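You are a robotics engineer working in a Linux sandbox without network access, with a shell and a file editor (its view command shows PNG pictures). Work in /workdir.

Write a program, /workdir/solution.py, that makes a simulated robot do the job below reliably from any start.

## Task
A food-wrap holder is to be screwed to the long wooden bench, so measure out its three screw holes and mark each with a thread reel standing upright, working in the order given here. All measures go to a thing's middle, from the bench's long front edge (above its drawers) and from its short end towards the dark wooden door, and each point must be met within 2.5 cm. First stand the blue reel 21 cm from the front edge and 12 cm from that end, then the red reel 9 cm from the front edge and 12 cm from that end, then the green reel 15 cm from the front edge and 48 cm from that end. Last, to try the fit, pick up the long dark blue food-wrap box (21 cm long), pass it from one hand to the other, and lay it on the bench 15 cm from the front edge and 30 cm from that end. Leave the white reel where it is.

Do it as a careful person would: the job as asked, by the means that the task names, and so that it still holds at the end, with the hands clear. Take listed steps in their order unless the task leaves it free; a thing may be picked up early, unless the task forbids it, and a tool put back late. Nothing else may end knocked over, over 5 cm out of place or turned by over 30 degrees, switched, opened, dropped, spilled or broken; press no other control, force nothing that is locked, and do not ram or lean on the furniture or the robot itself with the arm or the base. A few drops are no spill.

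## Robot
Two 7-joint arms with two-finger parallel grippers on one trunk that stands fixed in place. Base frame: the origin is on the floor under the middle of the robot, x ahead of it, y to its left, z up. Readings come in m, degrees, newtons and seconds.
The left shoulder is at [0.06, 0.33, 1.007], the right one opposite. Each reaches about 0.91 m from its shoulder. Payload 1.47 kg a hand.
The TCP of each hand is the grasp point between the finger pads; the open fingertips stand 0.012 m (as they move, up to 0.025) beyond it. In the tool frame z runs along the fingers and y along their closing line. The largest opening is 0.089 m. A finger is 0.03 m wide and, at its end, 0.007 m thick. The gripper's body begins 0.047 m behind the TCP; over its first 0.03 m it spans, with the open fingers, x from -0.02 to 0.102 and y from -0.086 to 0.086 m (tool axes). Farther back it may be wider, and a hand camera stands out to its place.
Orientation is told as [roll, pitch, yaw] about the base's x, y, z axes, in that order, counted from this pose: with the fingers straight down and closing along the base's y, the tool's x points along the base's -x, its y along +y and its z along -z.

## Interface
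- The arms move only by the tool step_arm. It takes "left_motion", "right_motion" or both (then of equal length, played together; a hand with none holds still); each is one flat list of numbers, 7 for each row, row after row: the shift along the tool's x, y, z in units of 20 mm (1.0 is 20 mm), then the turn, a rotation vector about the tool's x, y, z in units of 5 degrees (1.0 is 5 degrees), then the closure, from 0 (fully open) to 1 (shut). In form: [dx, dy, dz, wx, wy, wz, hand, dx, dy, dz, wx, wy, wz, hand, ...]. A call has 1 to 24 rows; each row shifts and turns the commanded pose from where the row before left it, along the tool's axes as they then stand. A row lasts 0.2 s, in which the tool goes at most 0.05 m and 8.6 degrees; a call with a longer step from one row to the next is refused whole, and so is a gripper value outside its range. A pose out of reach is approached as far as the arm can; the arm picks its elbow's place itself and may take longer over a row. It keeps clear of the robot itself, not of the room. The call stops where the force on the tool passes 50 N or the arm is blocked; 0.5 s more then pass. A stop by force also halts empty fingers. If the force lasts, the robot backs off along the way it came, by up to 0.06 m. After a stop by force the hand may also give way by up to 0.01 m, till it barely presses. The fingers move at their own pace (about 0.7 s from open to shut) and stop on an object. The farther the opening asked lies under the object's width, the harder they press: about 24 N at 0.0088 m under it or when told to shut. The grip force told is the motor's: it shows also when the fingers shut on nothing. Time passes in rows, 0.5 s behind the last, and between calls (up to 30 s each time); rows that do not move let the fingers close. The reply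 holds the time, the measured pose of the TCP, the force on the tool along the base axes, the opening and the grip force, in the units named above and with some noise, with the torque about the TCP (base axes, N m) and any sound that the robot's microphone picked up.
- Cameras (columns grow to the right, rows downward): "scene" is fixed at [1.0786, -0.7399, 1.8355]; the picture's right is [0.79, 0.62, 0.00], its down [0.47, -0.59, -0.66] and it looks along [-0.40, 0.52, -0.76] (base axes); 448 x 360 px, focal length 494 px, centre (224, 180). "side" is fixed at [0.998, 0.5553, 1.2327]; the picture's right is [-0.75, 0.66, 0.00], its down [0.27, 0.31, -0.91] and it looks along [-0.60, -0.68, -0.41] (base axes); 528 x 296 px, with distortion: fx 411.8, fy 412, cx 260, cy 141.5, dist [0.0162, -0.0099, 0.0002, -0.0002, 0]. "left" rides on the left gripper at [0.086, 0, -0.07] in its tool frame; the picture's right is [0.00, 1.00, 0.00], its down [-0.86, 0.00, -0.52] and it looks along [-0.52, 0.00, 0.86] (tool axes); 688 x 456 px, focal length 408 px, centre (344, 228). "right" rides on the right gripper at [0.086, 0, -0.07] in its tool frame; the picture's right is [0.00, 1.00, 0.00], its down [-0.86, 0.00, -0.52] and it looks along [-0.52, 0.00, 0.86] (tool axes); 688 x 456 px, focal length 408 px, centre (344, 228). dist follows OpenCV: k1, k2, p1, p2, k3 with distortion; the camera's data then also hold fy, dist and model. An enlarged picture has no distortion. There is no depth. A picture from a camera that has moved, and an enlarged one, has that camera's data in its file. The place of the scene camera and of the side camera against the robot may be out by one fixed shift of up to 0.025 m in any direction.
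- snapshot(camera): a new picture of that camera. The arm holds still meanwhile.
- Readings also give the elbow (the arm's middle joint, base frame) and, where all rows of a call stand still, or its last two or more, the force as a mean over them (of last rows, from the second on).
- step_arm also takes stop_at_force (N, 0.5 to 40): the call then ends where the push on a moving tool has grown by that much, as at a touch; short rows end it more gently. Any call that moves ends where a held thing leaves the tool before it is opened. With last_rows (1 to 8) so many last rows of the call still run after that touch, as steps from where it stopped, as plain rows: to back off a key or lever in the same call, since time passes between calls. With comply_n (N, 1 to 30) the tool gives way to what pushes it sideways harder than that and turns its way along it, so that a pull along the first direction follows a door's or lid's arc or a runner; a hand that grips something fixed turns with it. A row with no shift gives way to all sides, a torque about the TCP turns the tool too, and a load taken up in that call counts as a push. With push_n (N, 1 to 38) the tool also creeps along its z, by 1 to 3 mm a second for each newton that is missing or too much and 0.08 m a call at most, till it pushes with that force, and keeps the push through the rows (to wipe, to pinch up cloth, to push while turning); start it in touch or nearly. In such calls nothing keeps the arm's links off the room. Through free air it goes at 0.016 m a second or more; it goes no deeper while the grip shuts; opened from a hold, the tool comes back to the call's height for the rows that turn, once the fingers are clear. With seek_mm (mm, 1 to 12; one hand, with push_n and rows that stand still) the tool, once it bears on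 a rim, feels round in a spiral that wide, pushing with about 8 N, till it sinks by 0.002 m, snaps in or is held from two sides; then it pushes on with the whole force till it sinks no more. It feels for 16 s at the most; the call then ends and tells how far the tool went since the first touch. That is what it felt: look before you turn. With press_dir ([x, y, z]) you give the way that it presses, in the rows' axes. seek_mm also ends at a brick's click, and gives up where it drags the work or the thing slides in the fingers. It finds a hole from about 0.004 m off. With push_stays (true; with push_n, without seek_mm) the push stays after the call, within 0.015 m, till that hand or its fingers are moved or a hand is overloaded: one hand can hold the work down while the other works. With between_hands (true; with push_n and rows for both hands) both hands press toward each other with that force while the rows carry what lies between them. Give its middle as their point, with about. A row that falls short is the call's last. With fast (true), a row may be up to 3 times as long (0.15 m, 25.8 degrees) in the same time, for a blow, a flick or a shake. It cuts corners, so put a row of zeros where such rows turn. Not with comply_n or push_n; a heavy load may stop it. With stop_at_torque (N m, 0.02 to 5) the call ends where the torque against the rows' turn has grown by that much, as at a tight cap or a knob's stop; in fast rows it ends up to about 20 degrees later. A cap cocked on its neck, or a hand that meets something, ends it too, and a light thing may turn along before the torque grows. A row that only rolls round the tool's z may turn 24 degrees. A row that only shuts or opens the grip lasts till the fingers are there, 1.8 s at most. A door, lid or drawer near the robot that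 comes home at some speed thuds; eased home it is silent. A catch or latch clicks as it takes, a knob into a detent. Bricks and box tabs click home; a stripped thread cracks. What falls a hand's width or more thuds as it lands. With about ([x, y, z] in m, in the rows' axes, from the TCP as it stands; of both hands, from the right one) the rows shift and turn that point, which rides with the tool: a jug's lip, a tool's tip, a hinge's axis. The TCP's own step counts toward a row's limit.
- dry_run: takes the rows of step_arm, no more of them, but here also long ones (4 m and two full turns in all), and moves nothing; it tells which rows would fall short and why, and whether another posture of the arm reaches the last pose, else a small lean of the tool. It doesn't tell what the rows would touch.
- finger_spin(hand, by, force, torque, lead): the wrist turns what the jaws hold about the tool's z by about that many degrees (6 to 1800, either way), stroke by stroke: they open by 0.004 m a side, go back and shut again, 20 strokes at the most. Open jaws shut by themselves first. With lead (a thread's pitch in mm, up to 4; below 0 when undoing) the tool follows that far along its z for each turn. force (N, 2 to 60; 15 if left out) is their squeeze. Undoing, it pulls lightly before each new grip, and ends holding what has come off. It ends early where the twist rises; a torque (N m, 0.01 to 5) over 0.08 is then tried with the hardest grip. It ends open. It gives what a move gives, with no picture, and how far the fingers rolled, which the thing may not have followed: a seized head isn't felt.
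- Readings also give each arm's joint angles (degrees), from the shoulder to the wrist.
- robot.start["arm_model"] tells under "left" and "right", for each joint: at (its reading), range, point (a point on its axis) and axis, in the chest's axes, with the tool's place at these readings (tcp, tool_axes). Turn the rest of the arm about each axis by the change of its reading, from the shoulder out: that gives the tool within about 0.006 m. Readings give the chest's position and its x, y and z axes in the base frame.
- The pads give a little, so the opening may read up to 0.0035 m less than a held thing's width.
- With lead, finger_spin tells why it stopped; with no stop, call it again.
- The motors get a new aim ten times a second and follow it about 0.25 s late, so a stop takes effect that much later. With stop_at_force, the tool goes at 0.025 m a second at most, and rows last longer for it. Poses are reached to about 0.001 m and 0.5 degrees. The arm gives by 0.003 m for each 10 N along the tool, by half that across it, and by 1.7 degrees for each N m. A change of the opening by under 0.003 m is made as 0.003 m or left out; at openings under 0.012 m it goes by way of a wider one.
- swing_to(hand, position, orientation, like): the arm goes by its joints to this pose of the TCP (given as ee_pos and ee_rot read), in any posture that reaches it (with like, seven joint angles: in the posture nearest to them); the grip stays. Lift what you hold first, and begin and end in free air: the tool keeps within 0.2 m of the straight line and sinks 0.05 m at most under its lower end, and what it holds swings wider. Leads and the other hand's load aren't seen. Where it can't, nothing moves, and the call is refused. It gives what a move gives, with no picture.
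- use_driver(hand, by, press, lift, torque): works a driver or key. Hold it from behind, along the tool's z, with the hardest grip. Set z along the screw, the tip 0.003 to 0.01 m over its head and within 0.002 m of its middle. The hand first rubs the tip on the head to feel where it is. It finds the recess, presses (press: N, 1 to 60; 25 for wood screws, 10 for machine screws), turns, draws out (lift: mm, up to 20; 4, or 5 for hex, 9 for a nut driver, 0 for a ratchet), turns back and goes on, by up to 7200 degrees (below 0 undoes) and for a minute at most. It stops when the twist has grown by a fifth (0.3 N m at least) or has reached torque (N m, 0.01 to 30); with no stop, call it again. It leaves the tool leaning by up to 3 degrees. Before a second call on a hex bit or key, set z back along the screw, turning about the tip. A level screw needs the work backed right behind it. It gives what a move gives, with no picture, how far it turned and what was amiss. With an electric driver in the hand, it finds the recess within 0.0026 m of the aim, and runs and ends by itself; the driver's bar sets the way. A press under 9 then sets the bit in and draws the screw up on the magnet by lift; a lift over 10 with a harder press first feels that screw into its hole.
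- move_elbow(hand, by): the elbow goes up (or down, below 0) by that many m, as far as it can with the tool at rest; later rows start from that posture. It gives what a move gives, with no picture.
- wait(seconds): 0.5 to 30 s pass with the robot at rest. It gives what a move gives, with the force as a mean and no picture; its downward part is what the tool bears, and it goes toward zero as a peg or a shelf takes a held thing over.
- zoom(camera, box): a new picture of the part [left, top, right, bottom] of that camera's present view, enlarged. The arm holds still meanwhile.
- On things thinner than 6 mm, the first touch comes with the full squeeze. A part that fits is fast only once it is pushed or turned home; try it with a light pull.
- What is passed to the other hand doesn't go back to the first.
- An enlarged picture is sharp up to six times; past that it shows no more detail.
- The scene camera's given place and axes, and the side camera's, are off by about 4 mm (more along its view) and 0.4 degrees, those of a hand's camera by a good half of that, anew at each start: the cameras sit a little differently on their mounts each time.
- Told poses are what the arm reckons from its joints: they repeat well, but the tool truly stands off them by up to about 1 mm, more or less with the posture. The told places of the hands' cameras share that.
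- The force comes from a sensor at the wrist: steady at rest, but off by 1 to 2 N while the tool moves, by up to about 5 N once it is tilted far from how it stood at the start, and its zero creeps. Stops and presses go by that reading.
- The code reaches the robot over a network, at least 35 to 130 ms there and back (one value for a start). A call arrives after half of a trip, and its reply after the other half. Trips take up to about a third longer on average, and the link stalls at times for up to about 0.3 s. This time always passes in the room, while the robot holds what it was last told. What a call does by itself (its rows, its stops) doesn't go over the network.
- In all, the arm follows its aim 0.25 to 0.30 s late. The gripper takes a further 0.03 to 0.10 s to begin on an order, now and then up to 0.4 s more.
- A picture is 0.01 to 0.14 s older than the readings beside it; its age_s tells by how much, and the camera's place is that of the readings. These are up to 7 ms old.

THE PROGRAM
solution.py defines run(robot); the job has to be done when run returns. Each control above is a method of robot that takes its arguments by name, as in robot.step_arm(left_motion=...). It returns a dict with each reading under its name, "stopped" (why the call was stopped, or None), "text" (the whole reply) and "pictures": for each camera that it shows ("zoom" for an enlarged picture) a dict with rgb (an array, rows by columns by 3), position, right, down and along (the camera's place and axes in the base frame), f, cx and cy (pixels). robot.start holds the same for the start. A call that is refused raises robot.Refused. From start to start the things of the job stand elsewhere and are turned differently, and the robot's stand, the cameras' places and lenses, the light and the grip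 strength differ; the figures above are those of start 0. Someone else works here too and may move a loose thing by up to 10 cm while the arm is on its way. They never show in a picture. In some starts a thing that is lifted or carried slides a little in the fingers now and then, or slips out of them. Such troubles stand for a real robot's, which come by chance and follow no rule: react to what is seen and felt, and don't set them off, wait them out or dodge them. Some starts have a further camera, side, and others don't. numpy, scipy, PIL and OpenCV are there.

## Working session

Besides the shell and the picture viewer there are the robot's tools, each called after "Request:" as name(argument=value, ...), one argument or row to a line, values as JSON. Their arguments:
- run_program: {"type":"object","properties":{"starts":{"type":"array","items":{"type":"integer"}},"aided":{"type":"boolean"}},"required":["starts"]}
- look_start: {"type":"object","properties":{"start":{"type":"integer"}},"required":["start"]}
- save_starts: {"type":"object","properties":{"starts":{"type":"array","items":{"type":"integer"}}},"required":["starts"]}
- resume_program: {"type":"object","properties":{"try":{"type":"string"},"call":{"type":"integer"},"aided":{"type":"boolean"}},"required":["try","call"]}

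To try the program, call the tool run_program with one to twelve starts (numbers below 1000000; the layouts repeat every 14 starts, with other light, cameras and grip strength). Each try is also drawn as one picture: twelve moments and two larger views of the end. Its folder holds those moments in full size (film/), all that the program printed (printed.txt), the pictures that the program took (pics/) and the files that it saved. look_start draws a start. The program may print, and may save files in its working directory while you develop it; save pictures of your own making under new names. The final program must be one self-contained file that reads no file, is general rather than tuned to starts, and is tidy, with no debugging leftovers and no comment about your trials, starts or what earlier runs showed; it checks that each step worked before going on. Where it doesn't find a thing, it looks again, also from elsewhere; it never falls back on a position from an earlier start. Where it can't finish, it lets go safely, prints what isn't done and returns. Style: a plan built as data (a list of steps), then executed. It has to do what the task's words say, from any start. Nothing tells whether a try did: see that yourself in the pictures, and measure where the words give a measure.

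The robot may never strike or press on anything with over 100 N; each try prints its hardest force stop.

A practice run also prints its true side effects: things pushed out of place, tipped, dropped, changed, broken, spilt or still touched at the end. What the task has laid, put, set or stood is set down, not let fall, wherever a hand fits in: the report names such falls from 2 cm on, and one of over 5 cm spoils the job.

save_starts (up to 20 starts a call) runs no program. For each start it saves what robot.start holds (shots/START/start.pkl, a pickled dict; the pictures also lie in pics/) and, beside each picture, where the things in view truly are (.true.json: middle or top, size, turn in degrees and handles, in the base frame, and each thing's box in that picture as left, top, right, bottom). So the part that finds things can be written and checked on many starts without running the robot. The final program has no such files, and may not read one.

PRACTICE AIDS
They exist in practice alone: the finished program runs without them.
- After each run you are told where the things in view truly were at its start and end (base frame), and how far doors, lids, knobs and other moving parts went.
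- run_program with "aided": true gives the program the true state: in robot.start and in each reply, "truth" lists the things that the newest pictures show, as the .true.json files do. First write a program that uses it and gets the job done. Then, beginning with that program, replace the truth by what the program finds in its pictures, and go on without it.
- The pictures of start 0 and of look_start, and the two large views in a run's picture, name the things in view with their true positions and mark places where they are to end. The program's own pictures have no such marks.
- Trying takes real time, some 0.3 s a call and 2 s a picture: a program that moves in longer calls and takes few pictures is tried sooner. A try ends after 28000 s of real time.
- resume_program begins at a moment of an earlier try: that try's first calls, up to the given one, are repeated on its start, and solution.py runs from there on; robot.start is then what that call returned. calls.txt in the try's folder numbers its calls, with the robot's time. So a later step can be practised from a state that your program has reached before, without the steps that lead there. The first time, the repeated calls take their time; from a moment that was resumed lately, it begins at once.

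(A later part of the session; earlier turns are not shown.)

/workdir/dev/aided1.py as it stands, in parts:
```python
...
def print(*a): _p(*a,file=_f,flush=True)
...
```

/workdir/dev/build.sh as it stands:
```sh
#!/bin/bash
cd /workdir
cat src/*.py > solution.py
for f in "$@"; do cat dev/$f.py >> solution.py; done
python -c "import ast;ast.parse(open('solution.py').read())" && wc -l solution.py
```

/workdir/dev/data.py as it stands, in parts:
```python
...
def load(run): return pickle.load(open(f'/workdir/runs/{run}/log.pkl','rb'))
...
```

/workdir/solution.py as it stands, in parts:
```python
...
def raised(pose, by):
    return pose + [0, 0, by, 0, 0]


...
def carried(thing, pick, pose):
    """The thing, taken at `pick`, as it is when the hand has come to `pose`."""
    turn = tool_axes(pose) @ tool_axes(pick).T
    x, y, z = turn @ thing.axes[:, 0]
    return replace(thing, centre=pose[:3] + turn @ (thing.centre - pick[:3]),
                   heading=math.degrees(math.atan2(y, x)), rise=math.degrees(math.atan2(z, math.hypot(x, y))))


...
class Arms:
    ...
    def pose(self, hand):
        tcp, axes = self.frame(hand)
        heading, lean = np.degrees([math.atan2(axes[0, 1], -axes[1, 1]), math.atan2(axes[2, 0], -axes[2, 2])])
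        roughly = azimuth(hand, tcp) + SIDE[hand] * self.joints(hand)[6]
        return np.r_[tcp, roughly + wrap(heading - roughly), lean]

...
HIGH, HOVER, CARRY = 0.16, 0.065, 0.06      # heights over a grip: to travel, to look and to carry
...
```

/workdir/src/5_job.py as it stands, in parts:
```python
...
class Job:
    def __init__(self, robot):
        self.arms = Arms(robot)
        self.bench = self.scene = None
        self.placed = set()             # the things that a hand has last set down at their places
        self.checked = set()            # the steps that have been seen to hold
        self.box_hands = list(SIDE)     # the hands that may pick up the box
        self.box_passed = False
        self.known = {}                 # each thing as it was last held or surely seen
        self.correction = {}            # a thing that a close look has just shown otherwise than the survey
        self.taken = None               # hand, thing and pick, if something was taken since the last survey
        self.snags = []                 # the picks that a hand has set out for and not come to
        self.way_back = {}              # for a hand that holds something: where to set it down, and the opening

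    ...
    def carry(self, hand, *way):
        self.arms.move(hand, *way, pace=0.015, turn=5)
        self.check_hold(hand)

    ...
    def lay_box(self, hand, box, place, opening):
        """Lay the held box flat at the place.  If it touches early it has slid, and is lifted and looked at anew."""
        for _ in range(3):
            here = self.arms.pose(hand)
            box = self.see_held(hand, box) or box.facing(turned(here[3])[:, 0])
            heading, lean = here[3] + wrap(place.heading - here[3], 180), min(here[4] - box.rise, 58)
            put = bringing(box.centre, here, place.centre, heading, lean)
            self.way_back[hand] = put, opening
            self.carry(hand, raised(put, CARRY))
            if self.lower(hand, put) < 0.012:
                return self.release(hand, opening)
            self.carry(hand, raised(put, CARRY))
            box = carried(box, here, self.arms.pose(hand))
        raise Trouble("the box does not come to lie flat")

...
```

```bash
cd /workdir && python - <<'EOF'
def sub(path, old, new):
    s=open(path).read(); assert s.count(old)==1,(path,old[:50],s.count(old)); open(path,'w').write(s.replace(old,new))
J='src/5_job.py'
sub(J,'''            self.way_back[hand] = put, opening
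            self.carry(hand, raised(put, CARRY))
''','''            self.carry(hand, raised(put, CARRY))
''')
EOF
dev/build.sh; awk 'length>120' solution.py; python -m pyflakes solution.py 2>&1 | head; python - <<'EOF'
import ast,re
s=open('/workdir/solution.py').read();t=ast.parse(s)
names=set()
for n in ast.walk(t):
    if isinstance(n,(ast.FunctionDef,ast.ClassDef)): names.add(n.name)
for n in t.body:
    if isinstance(n,ast.Assign):
        for x in ast.walk(n.targets[0]):
            if isinstance(x,ast.Name): names.add(x.id)
print([n for n in names if len(re.findall(r'\b'+n+r'\b',s))<2])
print(re.findall(r'\n{4,}',s).__len__())
EOF
cp solution.py dev/final_v2.py; sed -n '/def choose/,/def take_hold/p;/def fetch/,/def let_go_safely/p;/def pass_and_lay/,/def attempt/p' src/5_job.py
```

```text
1167 solution.py
python3.13: No module named pyflakes
[]
0
    def choose(self, thing, transfers):
        """The first transfer that the arm can follow from end to end, skipping more and more of like ones.

        Picks that have gone wrong before come last."""
        def failures(transfer):
            return sum(np.all(np.abs(transfer.pick - snag) < SAME_PICK) for snag in self.snags)

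        transfers = sorted(transfers, key=failures)
        ranks = np.unique(np.geomspace(1, len(transfers), 24).astype(int)) if transfers else []
        for transfer in (transfers[rank - 1] for rank in ranks):
            way = [raised(transfer.pick, HIGH), transfer.pick, *self.scene.route(thing, transfer), transfer.put]
            if self.arms.can_follow(transfer.hand, way + [raised(transfer.put, HIGH)]):
                return transfer
        return None

    def best_transfer(self, thing, places):
        hands = self.box_hands if thing.name == "box" else list(SIDE)
        return self.choose(thing, self.scene.transfers(thing, places, hands))

    def line_up(self, thing, transfer):
        """Hover over the thing till a close look bears out where it is; give the thing and the pick."""
        hand, pick, expected = transfer.hand, transfer.pick, thing
        self.arms.move(hand, raised(pick, HIGH), raised(pick, HOVER), opening=transfer.opening)
        for _ in range(3):
            seen = look_closely(self.look(hand), self.bench, expected)
            if seen is None:
                break
            seen = self.with_top(seen, closely=True)
            turn = 0 if thing.on_end else wrap(seen.heading - thing.heading)
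            if seen.rise != thing.rise or np.linalg.norm(seen.centre - thing.centre) > 0.025 or abs(turn) > 25:
                self.correction = {seen.name: seen}
                break
            pick = bringing(thing.centre, transfer.pick, seen.centre, transfer.pick[3] + turn, transfer.pick[4])
            self.arms.move(hand, raised(pick, HOVER))
            if np.linalg.norm(seen.centre - expected.centre) < 0.008:
                return replace(seen, heading=thing.heading + turn), pick
            expected = seen
        raise Trouble(f"the {thing.name} is not as it seemed from afar")

    def take_hold(self, hand, thing, width):
    def fetch(self, thing, transfer):
        """Pick the thing up and carry it to above its place; give the thing as it should then be."""
        hand = transfer.hand
        self.snags.append(transfer.pick)
        thing, pick = self.line_up(thing, transfer)
        self.placed.discard(thing.name)
        self.arms.move(hand, pick, pace=0.02, stop_at_force=5)
        self.snags.pop()
        self.way_back[hand] = pick, transfer.opening
        self.taken, self.arms.last_hold[hand] = (hand, thing, pick), pick
        self.take_hold(hand, thing, transfer.width)
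        if thing.name == "box":
            self.box_hands = [hand]
        self.carry(hand, *self.scene.route(thing, replace(transfer, pick=pick)))
        return carried(thing, pick, self.arms.pose(hand))

    def carry(self, hand, *way):
        self.arms.move(hand, *way, pace=0.015, turn=5)
        self.check_hold(hand)

    def lower(self, hand, put):
        """Lower what the hand holds till something bears it; tell how far above `put` that was."""
        for _ in range(2):
            self.arms.feel_down(hand, raised(put, -0.012))
            early = self.arms.pose(hand)[2] - put[2]
            if early < 0.005:
                break
        self.check_hold(hand)
        return early

    def release(self, hand, opening):
        self.arms.grip(hand, opening)
        self.way_back.pop(hand, None)
        here = self.arms.pose(hand)
        self.arms.move(hand, raised(here, HOVER), pace=0.02)
        self.arms.move(hand, raised(here, HIGH))

    def relocate(self, thing, transfer):
        if transfer is None:
            raise Trouble(f"no hand has a clear way to move the {thing.name}")
        hand, held = transfer.hand, self.fetch(thing, transfer)
        if thing.name == "box":
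            return self.lay_box(hand, held, transfer.place, transfer.opening)
        if self.lower(hand, transfer.put) > 0.036:
            raise Trouble(f"something is under the {thing.name}")
        self.release(hand, transfer.opening)

    def let_go_safely(self):
    def pass_and_lay(self, step):
        """Pass the box from hand to hand and lay it along the bench; once passed, it stays with that hand."""
        box = self.seen(step.thing)
        place = self.scene.place(box, step.from_front, step.from_end, 90, LYING)
        if self.box_passed:
            self.relocate(box, self.best_transfer(box, [place]))
            return self.placed.add(box.name)
        meeting = self.scene.place(box, step.from_front - 0.03, step.from_end, 90, LYING)
        offers = [offer for offer in self.scene.transfers(box, [meeting], self.box_hands)
                  if offer.pick[4] == BOX_LEAN and offer.put[3] * SIDE[offer.hand] < 0
                  and self.scene.hand_gap(offer.pick, offer.opening, box.name) > TIGHT]
        offer = self.choose(box, offers)
        if offer is None:
            return self.put_aside(box, kept_free=box)
        giver, taker = offer.hand, OTHER[offer.hand]
        box = self.fetch(box, offer)
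        self.way_back[giver] = offer.put, offer.opening
        self.watch(taker, step.from_end)
        box = self.level_box(giver, box)
        self.hand_over(giver, box, offer.opening + 0.006)
        self.watch(giver, step.from_end)
        self.lay_box(taker, box, place, offer.opening)
        self.placed.add(box.name)

    def see_held(self, hand, box):
        """The box in this hand, pointing away from it, as the other hand's camera shows it; or None."""
        guess = box.facing(turned(self.arms.pose(hand)[3])[:, 0])
        box, quality = fit_box([self.look(OTHER[hand])], guess, along=0.012, height=0.008, rise=6)
        return box if quality > BOX_SEEN_WHOLE else None

    def level_box(self, hand, box):
        """Level the held box if it droops; give it as it is then seen."""
        for looks_left in (2, 1, 0):
            box, here = self.see_held(hand, box), self.arms.pose(hand)
            if box is None:
                raise Trouble(f"the box is not to be seen in the {hand} hand")
            if abs(box.rise) < 4 or not looks_left:
                return box
            centre = np.r_[box.centre[:2], self.bench.top + box.half[2] + CARRY]
            self.carry(hand, bringing(box.centre, here, centre, here[3], np.clip(here[4] - box.rise, 20, 60)))
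            box = carried(box, here, self.arms.pose(hand))

    def lay_box(self, hand, box, place, opening):
        """Lay the held box flat at the place.  If it touches early it has slid, and is lifted and looked at anew."""
        for _ in range(3):
            here = self.arms.pose(hand)
            box = self.see_held(hand, box) or box.facing(turned(here[3])[:, 0])
            heading, lean = here[3] + wrap(place.heading - here[3], 180), min(here[4] - box.rise, 58)
            put = bringing(box.centre, here, place.centre, heading, lean)
            self.carry(hand, raised(put, CARRY))
            if self.lower(hand, put) < 0.012:
                return self.release(hand, opening)
            self.carry(hand, raised(put, CARRY))
            box = carried(box, here, self.arms.pose(hand))
        raise Trouble("the box does not come to lie flat")

    def hand_over(self, giver, box, opening):
        """Let the other hand take the box by its free end.

        The two hands never squeeze firmly at once, since their forces add up on the carton."""
        taker, firm, light = OTHER[giver], self.arms.asked[giver], self.arms.opening(giver) - LIGHT
        along = max(BOX_GRIP, 2 * BOX_GRIP - (box.centre - self.arms.pose(giver)[:3]) @ box.axes[:, 0])
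        if along > box.half[0] - 0.015 or abs(box.rise) > 12:
            raise Trouble("the box has slid too far for the other hand to take it")
        heading = untwisted(taker, box.centre, box.heading + 180)
        take = np.r_[box.centre + box.axes @ [along, 0, 0.005], heading, BOX_LEAN - box.rise]
        self.arms.move(taker, backed(take, 0.16), backed(take, 0.06), opening=opening)
        try:
            self.check_hold(giver)
            self.arms.move(taker, take, pace=0.02, stop_at_force=5)
            self.arms.grip(taker, light)
            self.arms.grip(giver, light)
            self.arms.grip(taker, firm)
            self.check_hold(taker)
        except Trouble:
            self.arms.grip(taker, opening)
            self.arms.grip(giver, firm)
            self.arms.move(taker, backed(take, 0.16), pace=0.02)
            raise
        self.way_back = {taker: (raised(take, -CARRY), opening)}
        self.box_hands, self.box_passed = [taker], True
        self.arms.grip(giver, opening)
        self.arms.move(giver, backed(self.arms.pose(giver), 0.14), pace=0.025)
        self.check_hold(taker)

    # -- working off the plan

    def attempt(self, action, *arguments):
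```

Request:
run_program(
  starts=[30,31,32,33,34,35,36,37,38,39,40,41],
)

```text
start 30: the program ran to its end; ended at 300 s after 139 calls; force stops 0; side effects: none; picture: runs/028_start30/film.png
truly, at the start (base frame, m): blue thread reel middle [0.654, 0.063, 0.82], turned 71.0 degrees; red thread reel middle [0.583, 0.044, 0.82], turned -111.0 degrees; green thread reel middle [0.627, 0.118, 0.82], turned -4.0 degrees; food wrap box middle [0.598, -0.218, 0.825], turned 180.0 degrees; white thread reel middle [0.76, 0.08, 0.82], turned 180.0 degrees
truly, at the end (base frame, m): blue thread reel middle [0.683, 0.298, 0.82], turned 105.0 degrees; front edge strip top [0.597, -0.53, 0.8], turned -90.0 degrees; red thread reel middle [0.564, 0.3, 0.82], turned -114.0 degrees; green thread reel middle [0.618, -0.063, 0.82], turned -4.0 degrees; food wrap box middle [0.625, 0.119, 0.825], turned -90.0 degrees
truly, parts that move: spoon drawer slides from 0 (shut) to 320 (open) mm: 0 at the start, 0 to 0 on the way, 0 at the end; egg steamer start key slides from 0 (shut) to 3 (open) mm: -0 at the start, -0 to -0 on the way, -0 at the end; chopstick drawer slides from 0 (shut) to 320 (open) mm: 0 at the start, 0 to 0 on the way, 0 at the end; fish bread maker lid turns from 0 (shut) to 100 (open) degrees: -0 at the start, -0 to -0 on the way, -0 at the end
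Trouble: stopped in row 13 (left hand): the held thing left the tool.
Trouble: stopped in row 20 (left hand): the held thing left the tool.
Trouble: the right hand has fallen short of its aim.
Done: stand the blue reel, 21 cm from the front edge and 12 cm from the end.
Done: stand the red reel, 9 cm from the front edge and 12 cm from the end.
Done: stand the green reel, 15 cm from the front edge and 48 cm from the end.
Done: pass and lay the box, 15 cm from the front edge and 30 cm from the end.

start 31: the program ran to its end; ended at 414 s after 192 calls; force stops 0; side effects: none; picture: runs/028_start31/film.png
truly, at the start (base frame, m): blue thread reel middle [0.688, -0.014, 0.82], turned 146.0 degrees; red thread reel middle [0.582, -0.013, 0.82], turned -128.0 degrees; green thread reel middle [0.615, 0.062, 0.82], turned -60.0 degrees; food wrap box middle [0.546, -0.336, 0.825], turned 180.0 degrees; white thread reel middle [0.76, 0.03, 0.82], turned 180.0 degrees
truly, at the end (base frame, m): blue thread reel middle [0.682, 0.25, 0.82], turned 143.0 degrees; front edge strip top [0.597, -0.58, 0.8], turned -90.0 degrees; red thread reel middle [0.561, 0.249, 0.82], turned -82.0 degrees; green thread reel middle [0.62, -0.11, 0.82], turned -91.0 degrees; food wrap box middle [0.619, 0.07, 0.825], turned -90.0 degrees
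truly, parts that move: spoon drawer slides from 0 (shut) to 320 (open) mm: 0 at the start, 0 to 0 on the way, 0 at the end; egg steamer start key slides from 0 (shut) to 3 (open) mm: -0 at the start, -0 to -0 on the way, -0 at the end; chopstick drawer slides from 0 (shut) to 320 (open) mm: 0 at the start, 0 to 0 on the way, 0 at the end
Trouble: stopped in row 7 (left hand): the held thing left the tool.
Trouble: stopped in row 13 (left hand): the held thing left the tool.
Trouble: stopped in row 7 (left hand): the held thing left the tool.
Trouble: the left hand is empty.
Done: stand the blue reel, 21 cm from the front edge and 12 cm from the end.
Done: stand the red reel, 9 cm from the front edge and 12 cm from the end.
Done: stand the green reel, 15 cm from the front edge and 48 cm from the end.
Done: pass and lay the box, 15 cm from the front edge and 30 cm from the end.

start 32: the program ran to its end; ended at 201 s after 91 calls; force stops 0; side effects: none; picture: runs/028_start32/film.png
truly, at the start (base frame, m): blue thread reel middle [0.757, 0.014, 0.82], turned -61.0 degrees; front edge strip top [0.647, -0.58, 0.8], turned -90.0 degrees; red thread reel middle [0.647, -0.008, 0.82], turned 79.0 degrees; green thread reel middle [0.689, 0.063, 0.82], turned 140.0 degrees; food wrap box middle [0.701, -0.297, 0.825], turned 180.0 degrees
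truly, at the end (base frame, m): blue thread reel middle [0.731, 0.252, 0.82], turned -67.0 degrees; front edge strip top [0.647, -0.58, 0.8], turned -90.0 degrees; red thread reel middle [0.611, 0.254, 0.82], turned 97.0 degrees; green thread reel middle [0.67, -0.108, 0.82], turned 127.0 degrees; food wrap box middle [0.672, 0.07, 0.825], turned -90.0 degrees
truly, parts that move: spoon drawer slides from 0 (shut) to 320 (open) mm: 0 at the start, 0 to 0 on the way, 0 at the end; egg steamer start key slides from 0 (shut) to 3 (open) mm: -0 at the start, -0 to -0 on the way, -0 at the end; chopstick drawer slides from 0 (shut) to 320 (open) mm: 0 at the start, 0 to 0 on the way, 0 at the end
Done: stand the blue reel, 21 cm from the front edge and 12 cm from the end.
Done: stand the red reel, 9 cm from the front edge and 12 cm from the end.
Done: stand the green reel, 15 cm from the front edge and 48 cm from the end.
Done: pass and lay the box, 15 cm from the front edge and 30 cm from the end.

start 33: the program ran to its end; ended at 225 s after 106 calls; force stops 0; side effects: none; picture: runs/028_start33/film.png
truly, at the start (base frame, m): blue thread reel middle [0.649, 0.046, 0.82], turned 25.0 degrees; front edge strip top [0.597, -0.53, 0.8], turned -90.0 degrees; red thread reel middle [0.565, 0.043, 0.82], turned -141.0 degrees; green thread reel middle [0.611, 0.111, 0.82], turned 95.0 degrees; food wrap box middle [0.652, -0.182, 0.825], turned 180.0 degrees
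truly, at the end (base frame, m): blue thread reel middle [0.682, 0.298, 0.82], turned 56.0 degrees; front edge strip top [0.597, -0.53, 0.8], turned -90.0 degrees; red thread reel middle [0.562, 0.298, 0.82], turned -125.0 degrees; green thread reel middle [0.623, -0.064, 0.82], turned 67.0 degrees; food wrap box middle [0.622, 0.12, 0.825], turned -90.0 degrees
truly, parts that move: spoon drawer slides from 0 (shut) to 320 (open) mm: 0 at the start, 0 to 0 on the way, 0 at the end; egg steamer start key slides from 0 (shut) to 3 (open) mm: -0 at the start, -0 to -0 on the way, -0 at the end; chopstick drawer slides from 0 (shut) to 320 (open) mm: 0 at the start, 0 to 0 on the way, 0 at the end
Trouble: the box is not as it seemed from afar.
Done: stand the blue reel, 21 cm from the front edge and 12 cm from the end.
Done: stand the red reel, 9 cm from the front edge and 12 cm from the end.
Done: stand the green reel, 15 cm from the front edge and 48 cm from the end.
Done: pass and lay the box, 15 cm from the front edge and 30 cm from the end.

start 34: the program ran to its end; ended at 186 s after 88 calls; force stops 0; side effects: none; picture: runs/028_start34/film.png
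truly, at the start (base frame, m): blue thread reel middle [0.702, -0.013, 0.82], turned -67.0 degrees; front edge strip top [0.597, -0.58, 0.8], turned -90.0 degrees; red thread reel middle [0.607, -0.011, 0.82], turned -121.0 degrees; green thread reel middle [0.651, 0.072, 0.82], turned -109.0 degrees; food wrap box middle [0.677, -0.199, 0.825], turned 180.0 degrees
truly, at the end (base frame, m): blue thread reel middle [0.681, 0.244, 0.82], turned -68.0 degrees; front edge strip top [0.597, -0.58, 0.8], turned -90.0 degrees; red thread reel middle [0.561, 0.245, 0.82], turned -107.0 degrees; green thread reel middle [0.618, -0.116, 0.82], turned -65.0 degrees; food wrap box middle [0.619, 0.064, 0.825], turned -90.0 degrees
truly, parts that move: spoon drawer slides from 0 (shut) to 320 (open) mm: 0 at the start, 0 to 0 on the way, 0 at the end; egg steamer start key slides from 0 (shut) to 3 (open) mm: -0 at the start, -0 to -0 on the way, -0 at the end; chopstick drawer slides from 0 (shut) to 320 (open) mm: 0 at the start, 0 to 0 on the way, 0 at the end
Done: stand the blue reel, 21 cm from the front edge and 12 cm from the end.
Done: stand the red reel, 9 cm from the front edge and 12 cm from the end.
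Done: stand the green reel, 15 cm from the front edge and 48 cm from the end.
Done: pass and lay the box, 15 cm from the front edge and 30 cm from the end.

start 35: the program ran to its end; ended at 216 s after 102 calls; force stops 0; side effects: none; picture: runs/028_start35/film.png
truly, at the start (base frame, m): blue thread reel middle [0.666, -0.012, 0.82], turned 110.0 degrees; front edge strip top [0.597, -0.58, 0.8], turned -90.0 degrees; red thread reel middle [0.606, -0.008, 0.82], turned 52.0 degrees; green thread reel middle [0.647, 0.06, 0.82], turned 154.0 degrees; food wrap box middle [0.682, -0.197, 0.825], turned -180.0 degrees
truly, at the end (base frame, m): blue thread reel middle [0.682, 0.25, 0.82], turned 141.0 degrees; front edge strip top [0.597, -0.58, 0.8], turned -90.0 degrees; red thread reel middle [0.562, 0.249, 0.82], turned 52.0 degrees; green thread reel middle [0.623, -0.11, 0.82], turned -162.0 degrees; food wrap box middle [0.622, 0.07, 0.825], turned -90.0 degrees
truly, parts that move: spoon drawer slides from 0 (shut) to 320 (open) mm: 0 at the start, 0 to 0 on the way, 0 at the end; egg steamer start key slides from 0 (shut) to 3 (open) mm: -0 at the start, -0 to -0 on the way, -0 at the end; chopstick drawer slides from 0 (shut) to 320 (open) mm: 0 at the start, 0 to 0 on the way, 0 at the end
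Trouble: the box is not as it seemed from afar.
Done: stand the blue reel, 21 cm from the front edge and 12 cm from the end.
Done: stand the red reel, 9 cm from the front edge and 12 cm from the end.
Done: stand the green reel, 15 cm from the front edge and 48 cm from the end.
Done: pass and lay the box, 15 cm from the front edge and 30 cm from the end.

start 36: the program ran to its end; ended at 197 s after 90 calls; force stops 0; side effects: none; picture: runs/028_start36/film.png
truly, at the start (base frame, m): blue thread reel middle [0.664, 0.01, 0.82], turned 140.0 degrees; front edge strip top [0.597, -0.58, 0.8], turned -90.0 degrees; red thread reel middle [0.556, -0.02, 0.82], turned -129.0 degrees; green thread reel middle [0.596, 0.092, 0.82], turned 57.0 degrees; food wrap box middle [0.596, -0.375, 0.825], turned 180.0 degrees
truly, at the end (base frame, m): blue thread reel middle [0.683, 0.251, 0.82], turned 169.0 degrees; front edge strip top [0.597, -0.58, 0.8], turned -90.0 degrees; red thread reel middle [0.562, 0.25, 0.82], turned -115.0 degrees; green thread reel middle [0.619, -0.108, 0.82], turned 27.0 degrees; food wrap box middle [0.619, 0.069, 0.825], turned -90.0 degrees
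truly, parts that move: spoon drawer slides from 0 (shut) to 320 (open) mm: 0 at the start, 0 to 0 on the way, 0 at the end; egg steamer start key slides from 0 (shut) to 3 (open) mm: -0 at the start, -0 to -0 on the way, -0 at the end; chopstick drawer slides from 0 (shut) to 320 (open) mm: 0 at the start, 0 to 0 on the way, 0 at the end
Done: stand the blue reel, 21 cm from the front edge and 12 cm from the end.
Done: stand the red reel, 9 cm from the front edge and 12 cm from the end.
Done: stand the green reel, 15 cm from the front edge and 48 cm from the end.
Done: pass and lay the box, 15 cm from the front edge and 30 cm from the end.

start 37: the program ran to its end; ended at 416 s after 196 calls; force stops 0; side effects: none; picture: runs/028_start37/film.png
truly, at the start (base frame, m): blue thread reel middle [0.651, -0.032, 0.82], turned -68.0 degrees; front edge strip top [0.597, -0.58, 0.8], turned -90.0 degrees; red thread reel middle [0.551, 0.006, 0.82], turned 140.0 degrees; green thread reel middle [0.592, 0.097, 0.82], turned 94.0 degrees; food wrap box middle [0.559, -0.327, 0.825], turned 180.0 degrees; white thread reel middle [0.76, 0.03, 0.82], turned 180.0 degrees
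truly, at the end (base frame, m): blue thread reel middle [0.684, 0.248, 0.82], turned 8.0 degrees; front edge strip top [0.597, -0.58, 0.8], turned -90.0 degrees; red thread reel middle [0.565, 0.248, 0.82], turned 143.0 degrees; green thread reel middle [0.625, -0.111, 0.82], turned 64.0 degrees; food wrap box middle [0.622, 0.062, 0.825], turned -90.0 degrees
truly, parts that move: spoon drawer slides from 0 (shut) to 320 (open) mm: 0 at the start, 0 to 0 on the way, 0 at the end; egg steamer start key slides from 0 (shut) to 3 (open) mm: -0 at the start, -0 to -0 on the way, -0 at the end; chopstick drawer slides from 0 (shut) to 320 (open) mm: 0 at the start, 0 to 0 on the way, 0 at the end
Trouble: the blue reel is not as it seemed from afar.
Trouble: stopped in row 22 (left hand): the held thing left the tool.
Trouble: stopped in row 6 (left hand): the held thing left the tool.
Trouble: stopped in row 8 (left hand): the held thing left the tool.
Trouble: stopped in row 9 (left hand): the held thing left the tool.
Trouble: the green reel is not as it seemed from afar.
Trouble: the green reel is not as it seemed from afar.
Done: stand the blue reel, 21 cm from the front edge and 12 cm from the end.
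Done: stand the red reel, 9 cm from the front edge and 12 cm from the end.
Done: stand the green reel, 15 cm from the front edge and 48 cm from the end.
Done: pass and lay the box, 15 cm from the front edge and 30 cm from the end.

start 38: the program ran to its end; ended at 210 s after 99 calls; force stops 0; side effects: none; picture: runs/028_start38/film.png
truly, at the start (base frame, m): blue thread reel middle [0.708, 0.007, 0.82], turned 1.0 degrees; front edge strip top [0.647, -0.58, 0.8], turned -90.0 degrees; red thread reel middle [0.62, -0.01, 0.82], turned 180.0 degrees; green thread reel middle [0.642, 0.058, 0.82], turned 91.0 degrees; food wrap box middle [0.733, -0.265, 0.825], turned 180.0 degrees
truly, at the end (base frame, m): blue thread reel middle [0.735, 0.252, 0.82], turned 24.0 degrees; front edge strip top [0.647, -0.58, 0.8], turned -90.0 degrees; red thread reel middle [0.614, 0.252, 0.82], turned -126.0 degrees; green thread reel middle [0.683, -0.108, 0.82], turned 84.0 degrees; food wrap box middle [0.68, 0.074, 0.825], turned -89.0 degrees
truly, parts that move: spoon drawer slides from 0 (shut) to 320 (open) mm: 0 at the start, 0 to 0 on the way, 0 at the end; egg steamer start key slides from 0 (shut) to 3 (open) mm: -0 at the start, -0 to -0 on the way, -0 at the end; chopstick drawer slides from 0 (shut) to 320 (open) mm: 0 at the start, 0 to 0 on the way, 0 at the end
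Trouble: stopped in row 21 (right hand): the held thing left the tool.
Done: stand the blue reel, 21 cm from the front edge and 12 cm from the end.
Done: stand the red reel, 9 cm from the front edge and 12 cm from the end.
Done: stand the green reel, 15 cm from the front edge and 48 cm from the end.
Done: pass and lay the box, 15 cm from the front edge and 30 cm from the end.

start 39: the program ran to its end; ended at 228 s after 103 calls; force stops 0; side effects: none; picture: runs/028_start39/film.png
truly, at the start (base frame, m): blue thread reel middle [0.689, 0.0, 0.82], turned 85.0 degrees; front edge strip top [0.597, -0.58, 0.8], turned -90.0 degrees; red thread reel middle [0.597, 0.007, 0.82], turned -172.0 degrees; green thread reel middle [0.618, 0.076, 0.82], turned -89.0 degrees; food wrap box middle [0.648, -0.168, 0.825], turned 180.0 degrees
truly, at the end (base frame, m): blue thread reel middle [0.683, 0.249, 0.82], turned 102.0 degrees; front edge strip top [0.597, -0.58, 0.8], turned -90.0 degrees; red thread reel middle [0.563, 0.249, 0.82], turned -128.0 degrees; green thread reel middle [0.62, -0.112, 0.82], turned -153.0 degrees; food wrap box middle [0.621, 0.067, 0.825], turned -91.0 degrees
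truly, parts that move: spoon drawer slides from 0 (shut) to 320 (open) mm: 0 at the start, 0 to 0 on the way, 0 at the end; egg steamer start key slides from 0 (shut) to 3 (open) mm: -0 at the start, -0 to -0 on the way, -0 at the end; chopstick drawer slides from 0 (shut) to 320 (open) mm: 0 at the start, 0 to 0 on the way, 0 at the end
Trouble: stopped in row 24 (right hand): the held thing left the tool.
Done: stand the blue reel, 21 cm from the front edge and 12 cm from the end.
Done: stand the red reel, 9 cm from the front edge and 12 cm from the end.
Done: stand the green reel, 15 cm from the front edge and 48 cm from the end.
Done: pass and lay the box, 15 cm from the front edge and 30 cm from the end.

start 40: the program ran to its end; ended at 200 s after 90 calls; force stops 0; side effects: none; picture: runs/028_start40/film.png
truly, at the start (base frame, m): blue thread reel middle [0.663, 0.012, 0.82], turned -150.0 degrees; front edge strip top [0.597, -0.58, 0.8], turned -90.0 degrees; red thread reel middle [0.57, -0.01, 0.82], turned 180.0 degrees; green thread reel middle [0.63, 0.11, 0.82], turned 180.0 degrees; food wrap box middle [0.597, -0.342, 0.825], turned 180.0 degrees
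truly, at the end (base frame, m): blue thread reel middle [0.681, 0.247, 0.82], turned -133.0 degrees; front edge strip top [0.597, -0.58, 0.8], turned -90.0 degrees; red thread reel middle [0.561, 0.249, 0.82], turned -167.0 degrees; green thread reel middle [0.62, -0.113, 0.82], turned 151.0 degrees; food wrap box middle [0.62, 0.067, 0.825], turned -90.0 degrees
truly, parts that move: spoon drawer slides from 0 (shut) to 320 (open) mm: 0 at the start, 0 to 0 on the way, 0 at the end; egg steamer start key slides from 0 (shut) to 3 (open) mm: -0 at the start, -0 to -0 on the way, -0 at the end; chopstick drawer slides from 0 (shut) to 320 (open) mm: 0 at the start, 0 to 0 on the way, 0 at the end
Done: stand the blue reel, 21 cm from the front edge and 12 cm from the end.
Done: stand the red reel, 9 cm from the front edge and 12 cm from the end.
Done: stand the green reel, 15 cm from the front edge and 48 cm from the end.
Done: pass and lay the box, 15 cm from the front edge and 30 cm from the end.

start 41: the program ran to its end; ended at 199 s after 92 calls; force stops 0; side effects: none; picture: runs/028_start41/film.png
truly, at the start (base frame, m): blue thread reel middle [0.675, 0.006, 0.82], turned -176.0 degrees; red thread reel middle [0.587, 0.034, 0.82], turned 18.0 degrees; green thread reel middle [0.644, 0.12, 0.82], turned 8.0 degrees; food wrap box middle [0.556, -0.309, 0.825], turned 180.0 degrees; white thread reel middle [0.76, 0.08, 0.82], turned 180.0 degrees
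truly, at the end (base frame, m): blue thread reel middle [0.681, 0.296, 0.82], turned -152.0 degrees; front edge strip top [0.597, -0.53, 0.8], turned -90.0 degrees; red thread reel middle [0.562, 0.297, 0.82], turned 48.0 degrees; green thread reel middle [0.618, -0.065, 0.82], turned -23.0 degrees; food wrap box middle [0.619, 0.113, 0.825], turned -90.0 degrees
truly, parts that move: spoon drawer slides from 0 (shut) to 320 (open) mm: 0 at the start, 0 to 0 on the way, 0 at the end; egg steamer start key slides from 0 (shut) to 3 (open) mm: -0 at the start, -0 to -0 on the way, -0 at the end; chopstick drawer slides from 0 (shut) to 320 (open) mm: 0 at the start, 0 to 0 on the way, 0 at the end; fish bread maker start key slides from 0 (shut) to 3 (open) mm: -0 at the start, -0 to -0 on the way, -0 at the end; fish bread maker lid turns from 0 (shut) to 100 (open) degrees: -0 at the start, -0 to -0 on the way, -0 at the end
Done: stand the blue reel, 21 cm from the front edge and 12 cm from the end.
Done: stand the red reel, 9 cm from the front edge and 12 cm from the end.
Done: stand the green reel, 15 cm from the front edge and 48 cm from the end.
Done: pass and lay the box, 15 cm from the front edge and 30 cm from the end.
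```

View /workdir/runs/028_start30/film.png

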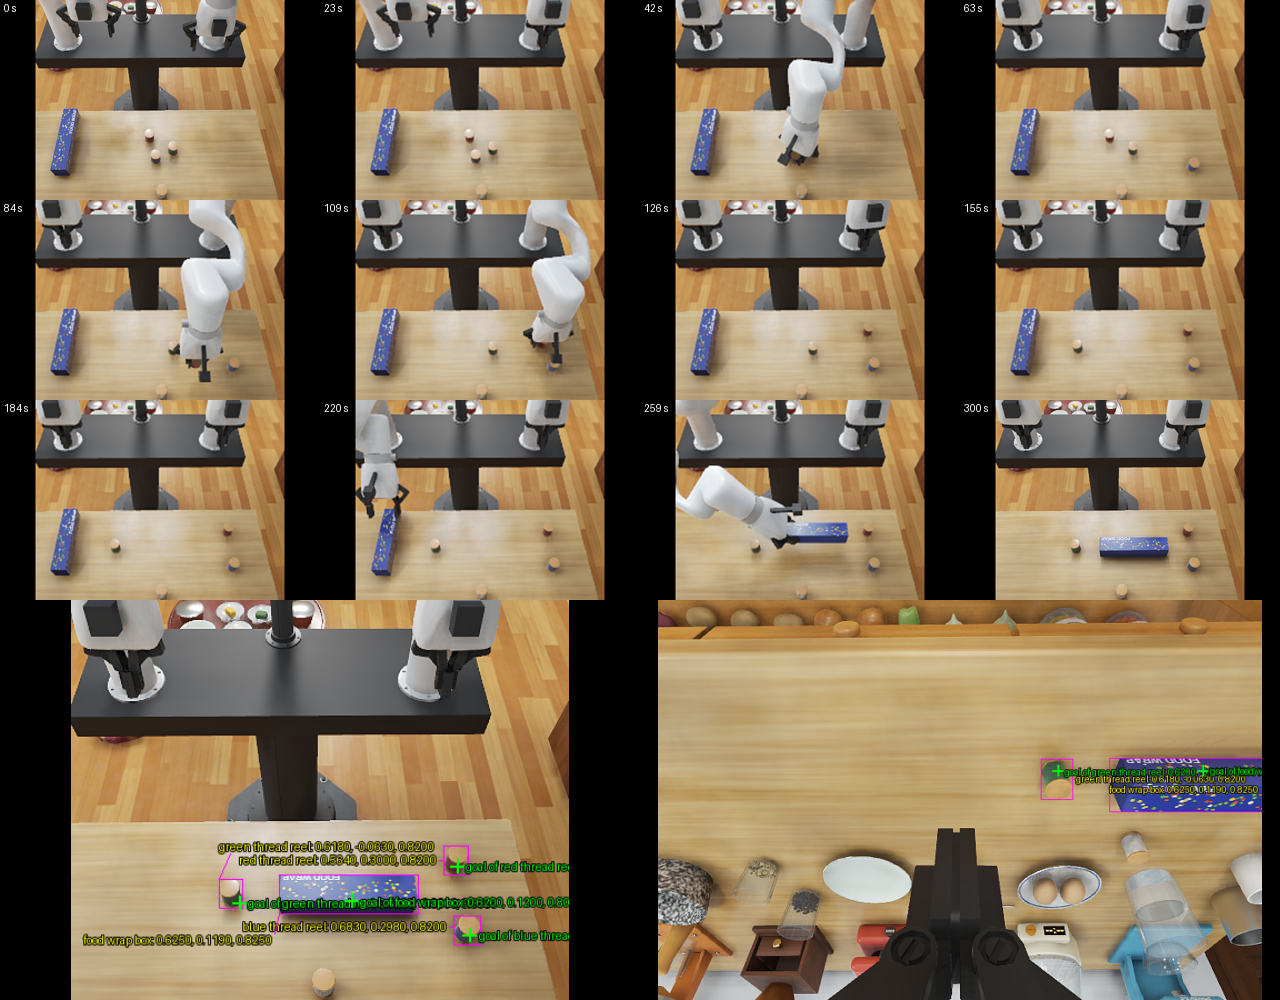

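```bash
cd /workdir && awk '{printf "%s:%s:%s ", $1,$2,substr($4,1,4)}' runs/028_start30/calls.txt; echo; ls runs/028_start30/film
```

```text
1:4.8:step 2:4.8:snap 3:8.5:step 4:8.6:snap 5:13.1:step 6:15.4:step 7:16.4:step 8:17.7:step 9:22.9:step 10:27.3:swin 11:28.4:step 12:28.5:snap 13:28.6:snap 14:31.0:dry_ 15:36.4:step 16:36.5:snap 17:37.6:step 18:40.8:step 19:42.2:step 20:47.7:step 21:50.2:step 22:54.0:step 23:55.2:step 24:56.8:step 25:57.9:step 26:63.3:step 27:64.2:step 28:64.2:snap 29:64.3:snap 30:66.7:dry_ 31:72.2:step 32:73.4:step 33:73.4:snap 34:74.3:step 35:77.5:step 36:78.7:step 37:84.2:step 38:87.2:step 39:88.8:step 40:94.3:step 41:95.1:step 42:95.1:snap 43:95.2:snap 44:97.5:dry_ 45:103.0:step 46:104.5:step 47:104.6:snap 48:105.5:step 49:108.7:step 50:110.1:step 51:113.4:step 52:117.4:step 53:118.5:step 54:119.9:step 55:121.1:step 56:126.5:step 57:127.2:step 58:127.3:snap 59:127.4:snap 60:129.5:dry_ 61:135.1:step 62:136.2:step 63:136.2:snap 64:137.2:step 65:140.4:step 66:141.6:step 67:146.0:step 68:147.8:step 69:152.6:step 70:152.7:snap 71:152.8:snap 72:155.1:dry_ 73:160.6:step 74:160.7:snap 75:161.6:step 76:164.8:step 77:165.9:step 78:168.7:step 79:172.8:step 80:173.8:step 81:175.2:step 82:176.5:step 83:181.4:step 84:181.5:snap 85:181.6:snap 86:183.8:dry_ 87:189.1:step 88:190.8:step 89:190.9:snap 90:191.9:step 91:195.1:step 92:196.3:step 93:197.7:step 94:202.6:step 95:203.4:step 96:204.9:step 97:208.8:step 98:213.8:step 99:217.5:step 100:218.5:step 101:219.9:step 102:221.0:step 103:226.4:step 104:227.4:step 105:232.1:swin 106:232.1:snap 107:232.2:snap 108:234.0:dry_ 109:239.4:step 110:241.2:step 111:241.2:snap 112:242.2:step 113:245.4:step 114:246.6:step 115:248.0:step 116:253.9:step 117:259.3:step 118:260.8:step 119:261.6:step 120:261.7:snap 121:266.9:step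 122:269.9:step 123:271.8:step 124:272.6:step 125:274.1:step 126:275.2:step 127:277.0:step 128:280.6:step 129:280.7:snap 130:282.5:step 131:286.7:step 132:287.7:step 133:289.1:step 134:290.2:step 135:293.8:step 136:295.4:step 137:300.1:swin 138:300.2:snap 139:300.3:snap 
00_0s.png
01_23s.png
02_42s.png
03_63s.png
04_84s.png
05_109s.png
06_126s.png
07_155s.png
08_184s.png
09_220s.png
10_259s.png
11_300s.png
```

```bash
cd /workdir && cat > dev/probe_short.py <<'EOF'


def run(robot):
    print({k: v for k, v in robot.start.items() if k in ("text", "stopped", "right_joint angles", "right_ee_pos", "right_ee_rot")})
    print([j["range"] for j in robot.start["arm_model"]["right"]["joints"]] if "arm_model" in robot.start else "")
EOF
dev/build.sh probe_short; python - <<'EOF'
import pickle
s=pickle.load(open('/workdir/shots/0/start.pkl','rb'))
m=s['arm_model']['right'];print(m.keys() if isinstance(m,dict) else type(m));print(str(m)[:900])
EOF
sed -i '$d' solution.py
```

```text
1172 solution.py
dict_keys(['at', 'range', 'point', 'axis', 'slides', 'tcp', 'tool_axes'])
{'at': [57.78, -22.66, -19.49, 115.99, -7.62, 85.48, -139.61], 'range': [[-175.0, 175.0], [-116.0, 118.0], [-175.0, 175.0], [-3.0, 181.0], [-175.0, 175.0], [-95.0, 178.0], [-175.0, 175.0]], 'point': [[0.06, -0.33, 0.0], [0.06, -0.33, 0.0], [-0.0002, -0.4255, 0.2704], [0.039, -0.3962, 0.2895], [0.3106, -0.1792, 0.3394], [0.3106, -0.1792, 0.3394], [0.3688, -0.1303, 0.2424]], 'axis': [[0.0, 0.0, 1.0], [-0.846, 0.5331, 0.0], [-0.2054, -0.3259, 0.9228], [-0.6333, 0.7631, 0.1286], [0.7607, 0.6444, -0.078], [-0.6466, 0.7628, -0.0037], [0.003, -0.0023, -1.0]], 'slides': [False, False, False, False, False, False, False], 'tcp': [0.3693, -0.1307, 0.0926], 'tool_axes': [[-1.0, 0.0018, -0.003], [0.0018, 1.0, -0.0023], [0.003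, -0.0023, -1.0]]}
```

Request:
resume_program(
  try="028_start30",
  call=94,
  aided=true,
)

```text
start 30: the program ran to its end; ended at 203 s after 0 calls; force stops 0; side effects: wrap box is still touched; picture: runs/029_start30/film.png
truly, at the start (base frame, m): blue thread reel middle [0.654, 0.063, 0.82], turned 71.0 degrees; red thread reel middle [0.583, 0.044, 0.82], turned -111.0 degrees; green thread reel middle [0.627, 0.118, 0.82], turned -4.0 degrees; food wrap box middle [0.598, -0.218, 0.825], turned 180.0 degrees; white thread reel middle [0.76, 0.08, 0.82], turned 180.0 degrees
truly, at the end (base frame, m): blue thread reel middle [0.683, 0.298, 0.82], turned 105.0 degrees; red thread reel middle [0.564, 0.3, 0.82], turned -114.0 degrees; green thread reel middle [0.618, -0.063, 0.82], turned -4.0 degrees; food wrap box middle [0.684, -0.137, 0.879], turned -104.0 degrees; batter jug middle [0.856, -0.18, 0.85], turned 180.0 degrees; chopstick drawer middle [0.675, -0.318, 0.663], slid to 0.0 (shut 0.0, open 0.32); egg middle [0.88, -0.034, 0.824], turned 34.0 degrees; egg dish middle [0.88, -0.01, 0.811], turned 180.0 degrees; white thread reel middle [0.76, 0.08, 0.82], turned 180.0 degrees; egg middle [0.88, 0.014, 0.824], turned 34.0 degrees; spoon drawer middle [0.675, 0.107, 0.663], slid to 0.0 (shut 0.0, open 0.32); small water jug middle [0.866, 0.15, 0.86], turned 180.0 degrees
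truly, parts that move: spoon drawer slides from 0 (shut) to 320 (open) mm: 0 at the start, 0 to 0 on the way, 0 at the end; chopstick drawer slides from 0 (shut) to 320 (open) mm: 0 at the start, 0 to 0 on the way, 0 at the end
{'stopped': None, 'text': "clock: 202.6\nleft_ee_pos: [0.4244, 0.2497, 1.0898]\nleft_ee_rot: [0.1, -15.0, -0.3]\nleft_contact_force: [0.8, -1.3, 1.1]\nleft_wrist_torque: [0.19, 0.16, 0.05]\nleft_opening: 0.0\nleft_finger_force: 22.7\nleft_joint angles: [52.5, -37.6, -27.1, 129.7, -24.4, 72.3, -146.8]\nleft_elbow: [-0.0071, 0.4571, 1.2681]\nright_ee_pos: [0.6689, -0.1956, 0.8916]\nright_ee_rot: [0.3, 39.7, -103.9]\nright_contact_force: [-0.6, 0.0, -1.7]\nright_wrist_torque: [-0.09, -0.07, -0.04]\nright_opening: 0.044\nright_finger_force: 16.9\nright_joint angles: [-175.5, -74.4, 138.5, 26.3, -100.3, -85.4, 88.1]\nright_elbow: [0.3553, -0.3421, 1.0482]\nright hand out of reach, approached as far as the arm can: row 20 (row 20: joint 1 at its end (1 is at the shoulder); short by 0.007 m and 4.0 degrees)\nright joints allow a turn about the tool's z of: [90.0, -260.0]\nchest position: [-0.0001, -0.0002, 1.0068]\nchest axes: [[1.0, 0.0, 0.0], [0.0, 1.0, 0.0], [0.0, 0.0, 1.0]]", 'right_ee_pos': [0.6689, -0.1956, 0.8916], 'right_ee_rot': [0.3, 39.7, -103.9], 'right_joint angles': [-175.5, -74.4, 138.5, 26.3, -100.3, -85.4, 88.1]}
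```

```bash
cd /workdir && python - <<'EOF'
def sub(path, old, new):
    s=open(path).read(); assert s.count(old)==1,(path,old[:50],s.count(old)); open(path,'w').write(s.replace(old,new))
J='src/5_job.py'
sub(J,'''stop_at_force=5)
        self.snags.pop()
''','''stop_at_force=5)
''')
sub(J,'''        return carried(thing, pick, self.arms.pose(hand))
''','''        self.snags.pop()
        return carried(thing, pick, self.arms.pose(hand))
''')
sub(J,"# the picks that a hand has set out for and not come to","# the picks by which a thing has failed to be fetched")
EOF
dev/build.sh; diff solution.py dev/final_v2.py; cp solution.py dev/final_v3.py; awk 'length>120' solution.py; grep -n -E "open\(|pickle|truth|dbg|import " solution.py; tail -8 solution.py
```

```text
1167 solution.py
819c819
<         self.snags = []                 # the picks by which a thing has failed to be fetched
---
>         self.snags = []                 # the picks that a hand has set out for and not come to
973a974
>         self.snags.pop()
980d980
<         self.snags.pop()
11:import itertools
12:import math
13:import re
14:from collections import Counter
15:from contextlib import suppress
16:from dataclasses import dataclass, replace
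17:from functools import cached_property, lru_cache
19:import cv2
20:import numpy as np
21:from scipy.ndimage import binary_opening
22:from scipy.spatial import cKDTree
23:from scipy.spatial.transform import Rotation


def run(robot):
    job = Job(robot)
    job.work()
    for step in PLAN:
        print(f"{'Done' if job.holds(step) else 'NOT DONE'}: {step.action} the {step.thing}, "
              f"{step.from_front * 100:.0f} cm from the front edge and {step.from_end * 100:.0f} cm from the end.")
```

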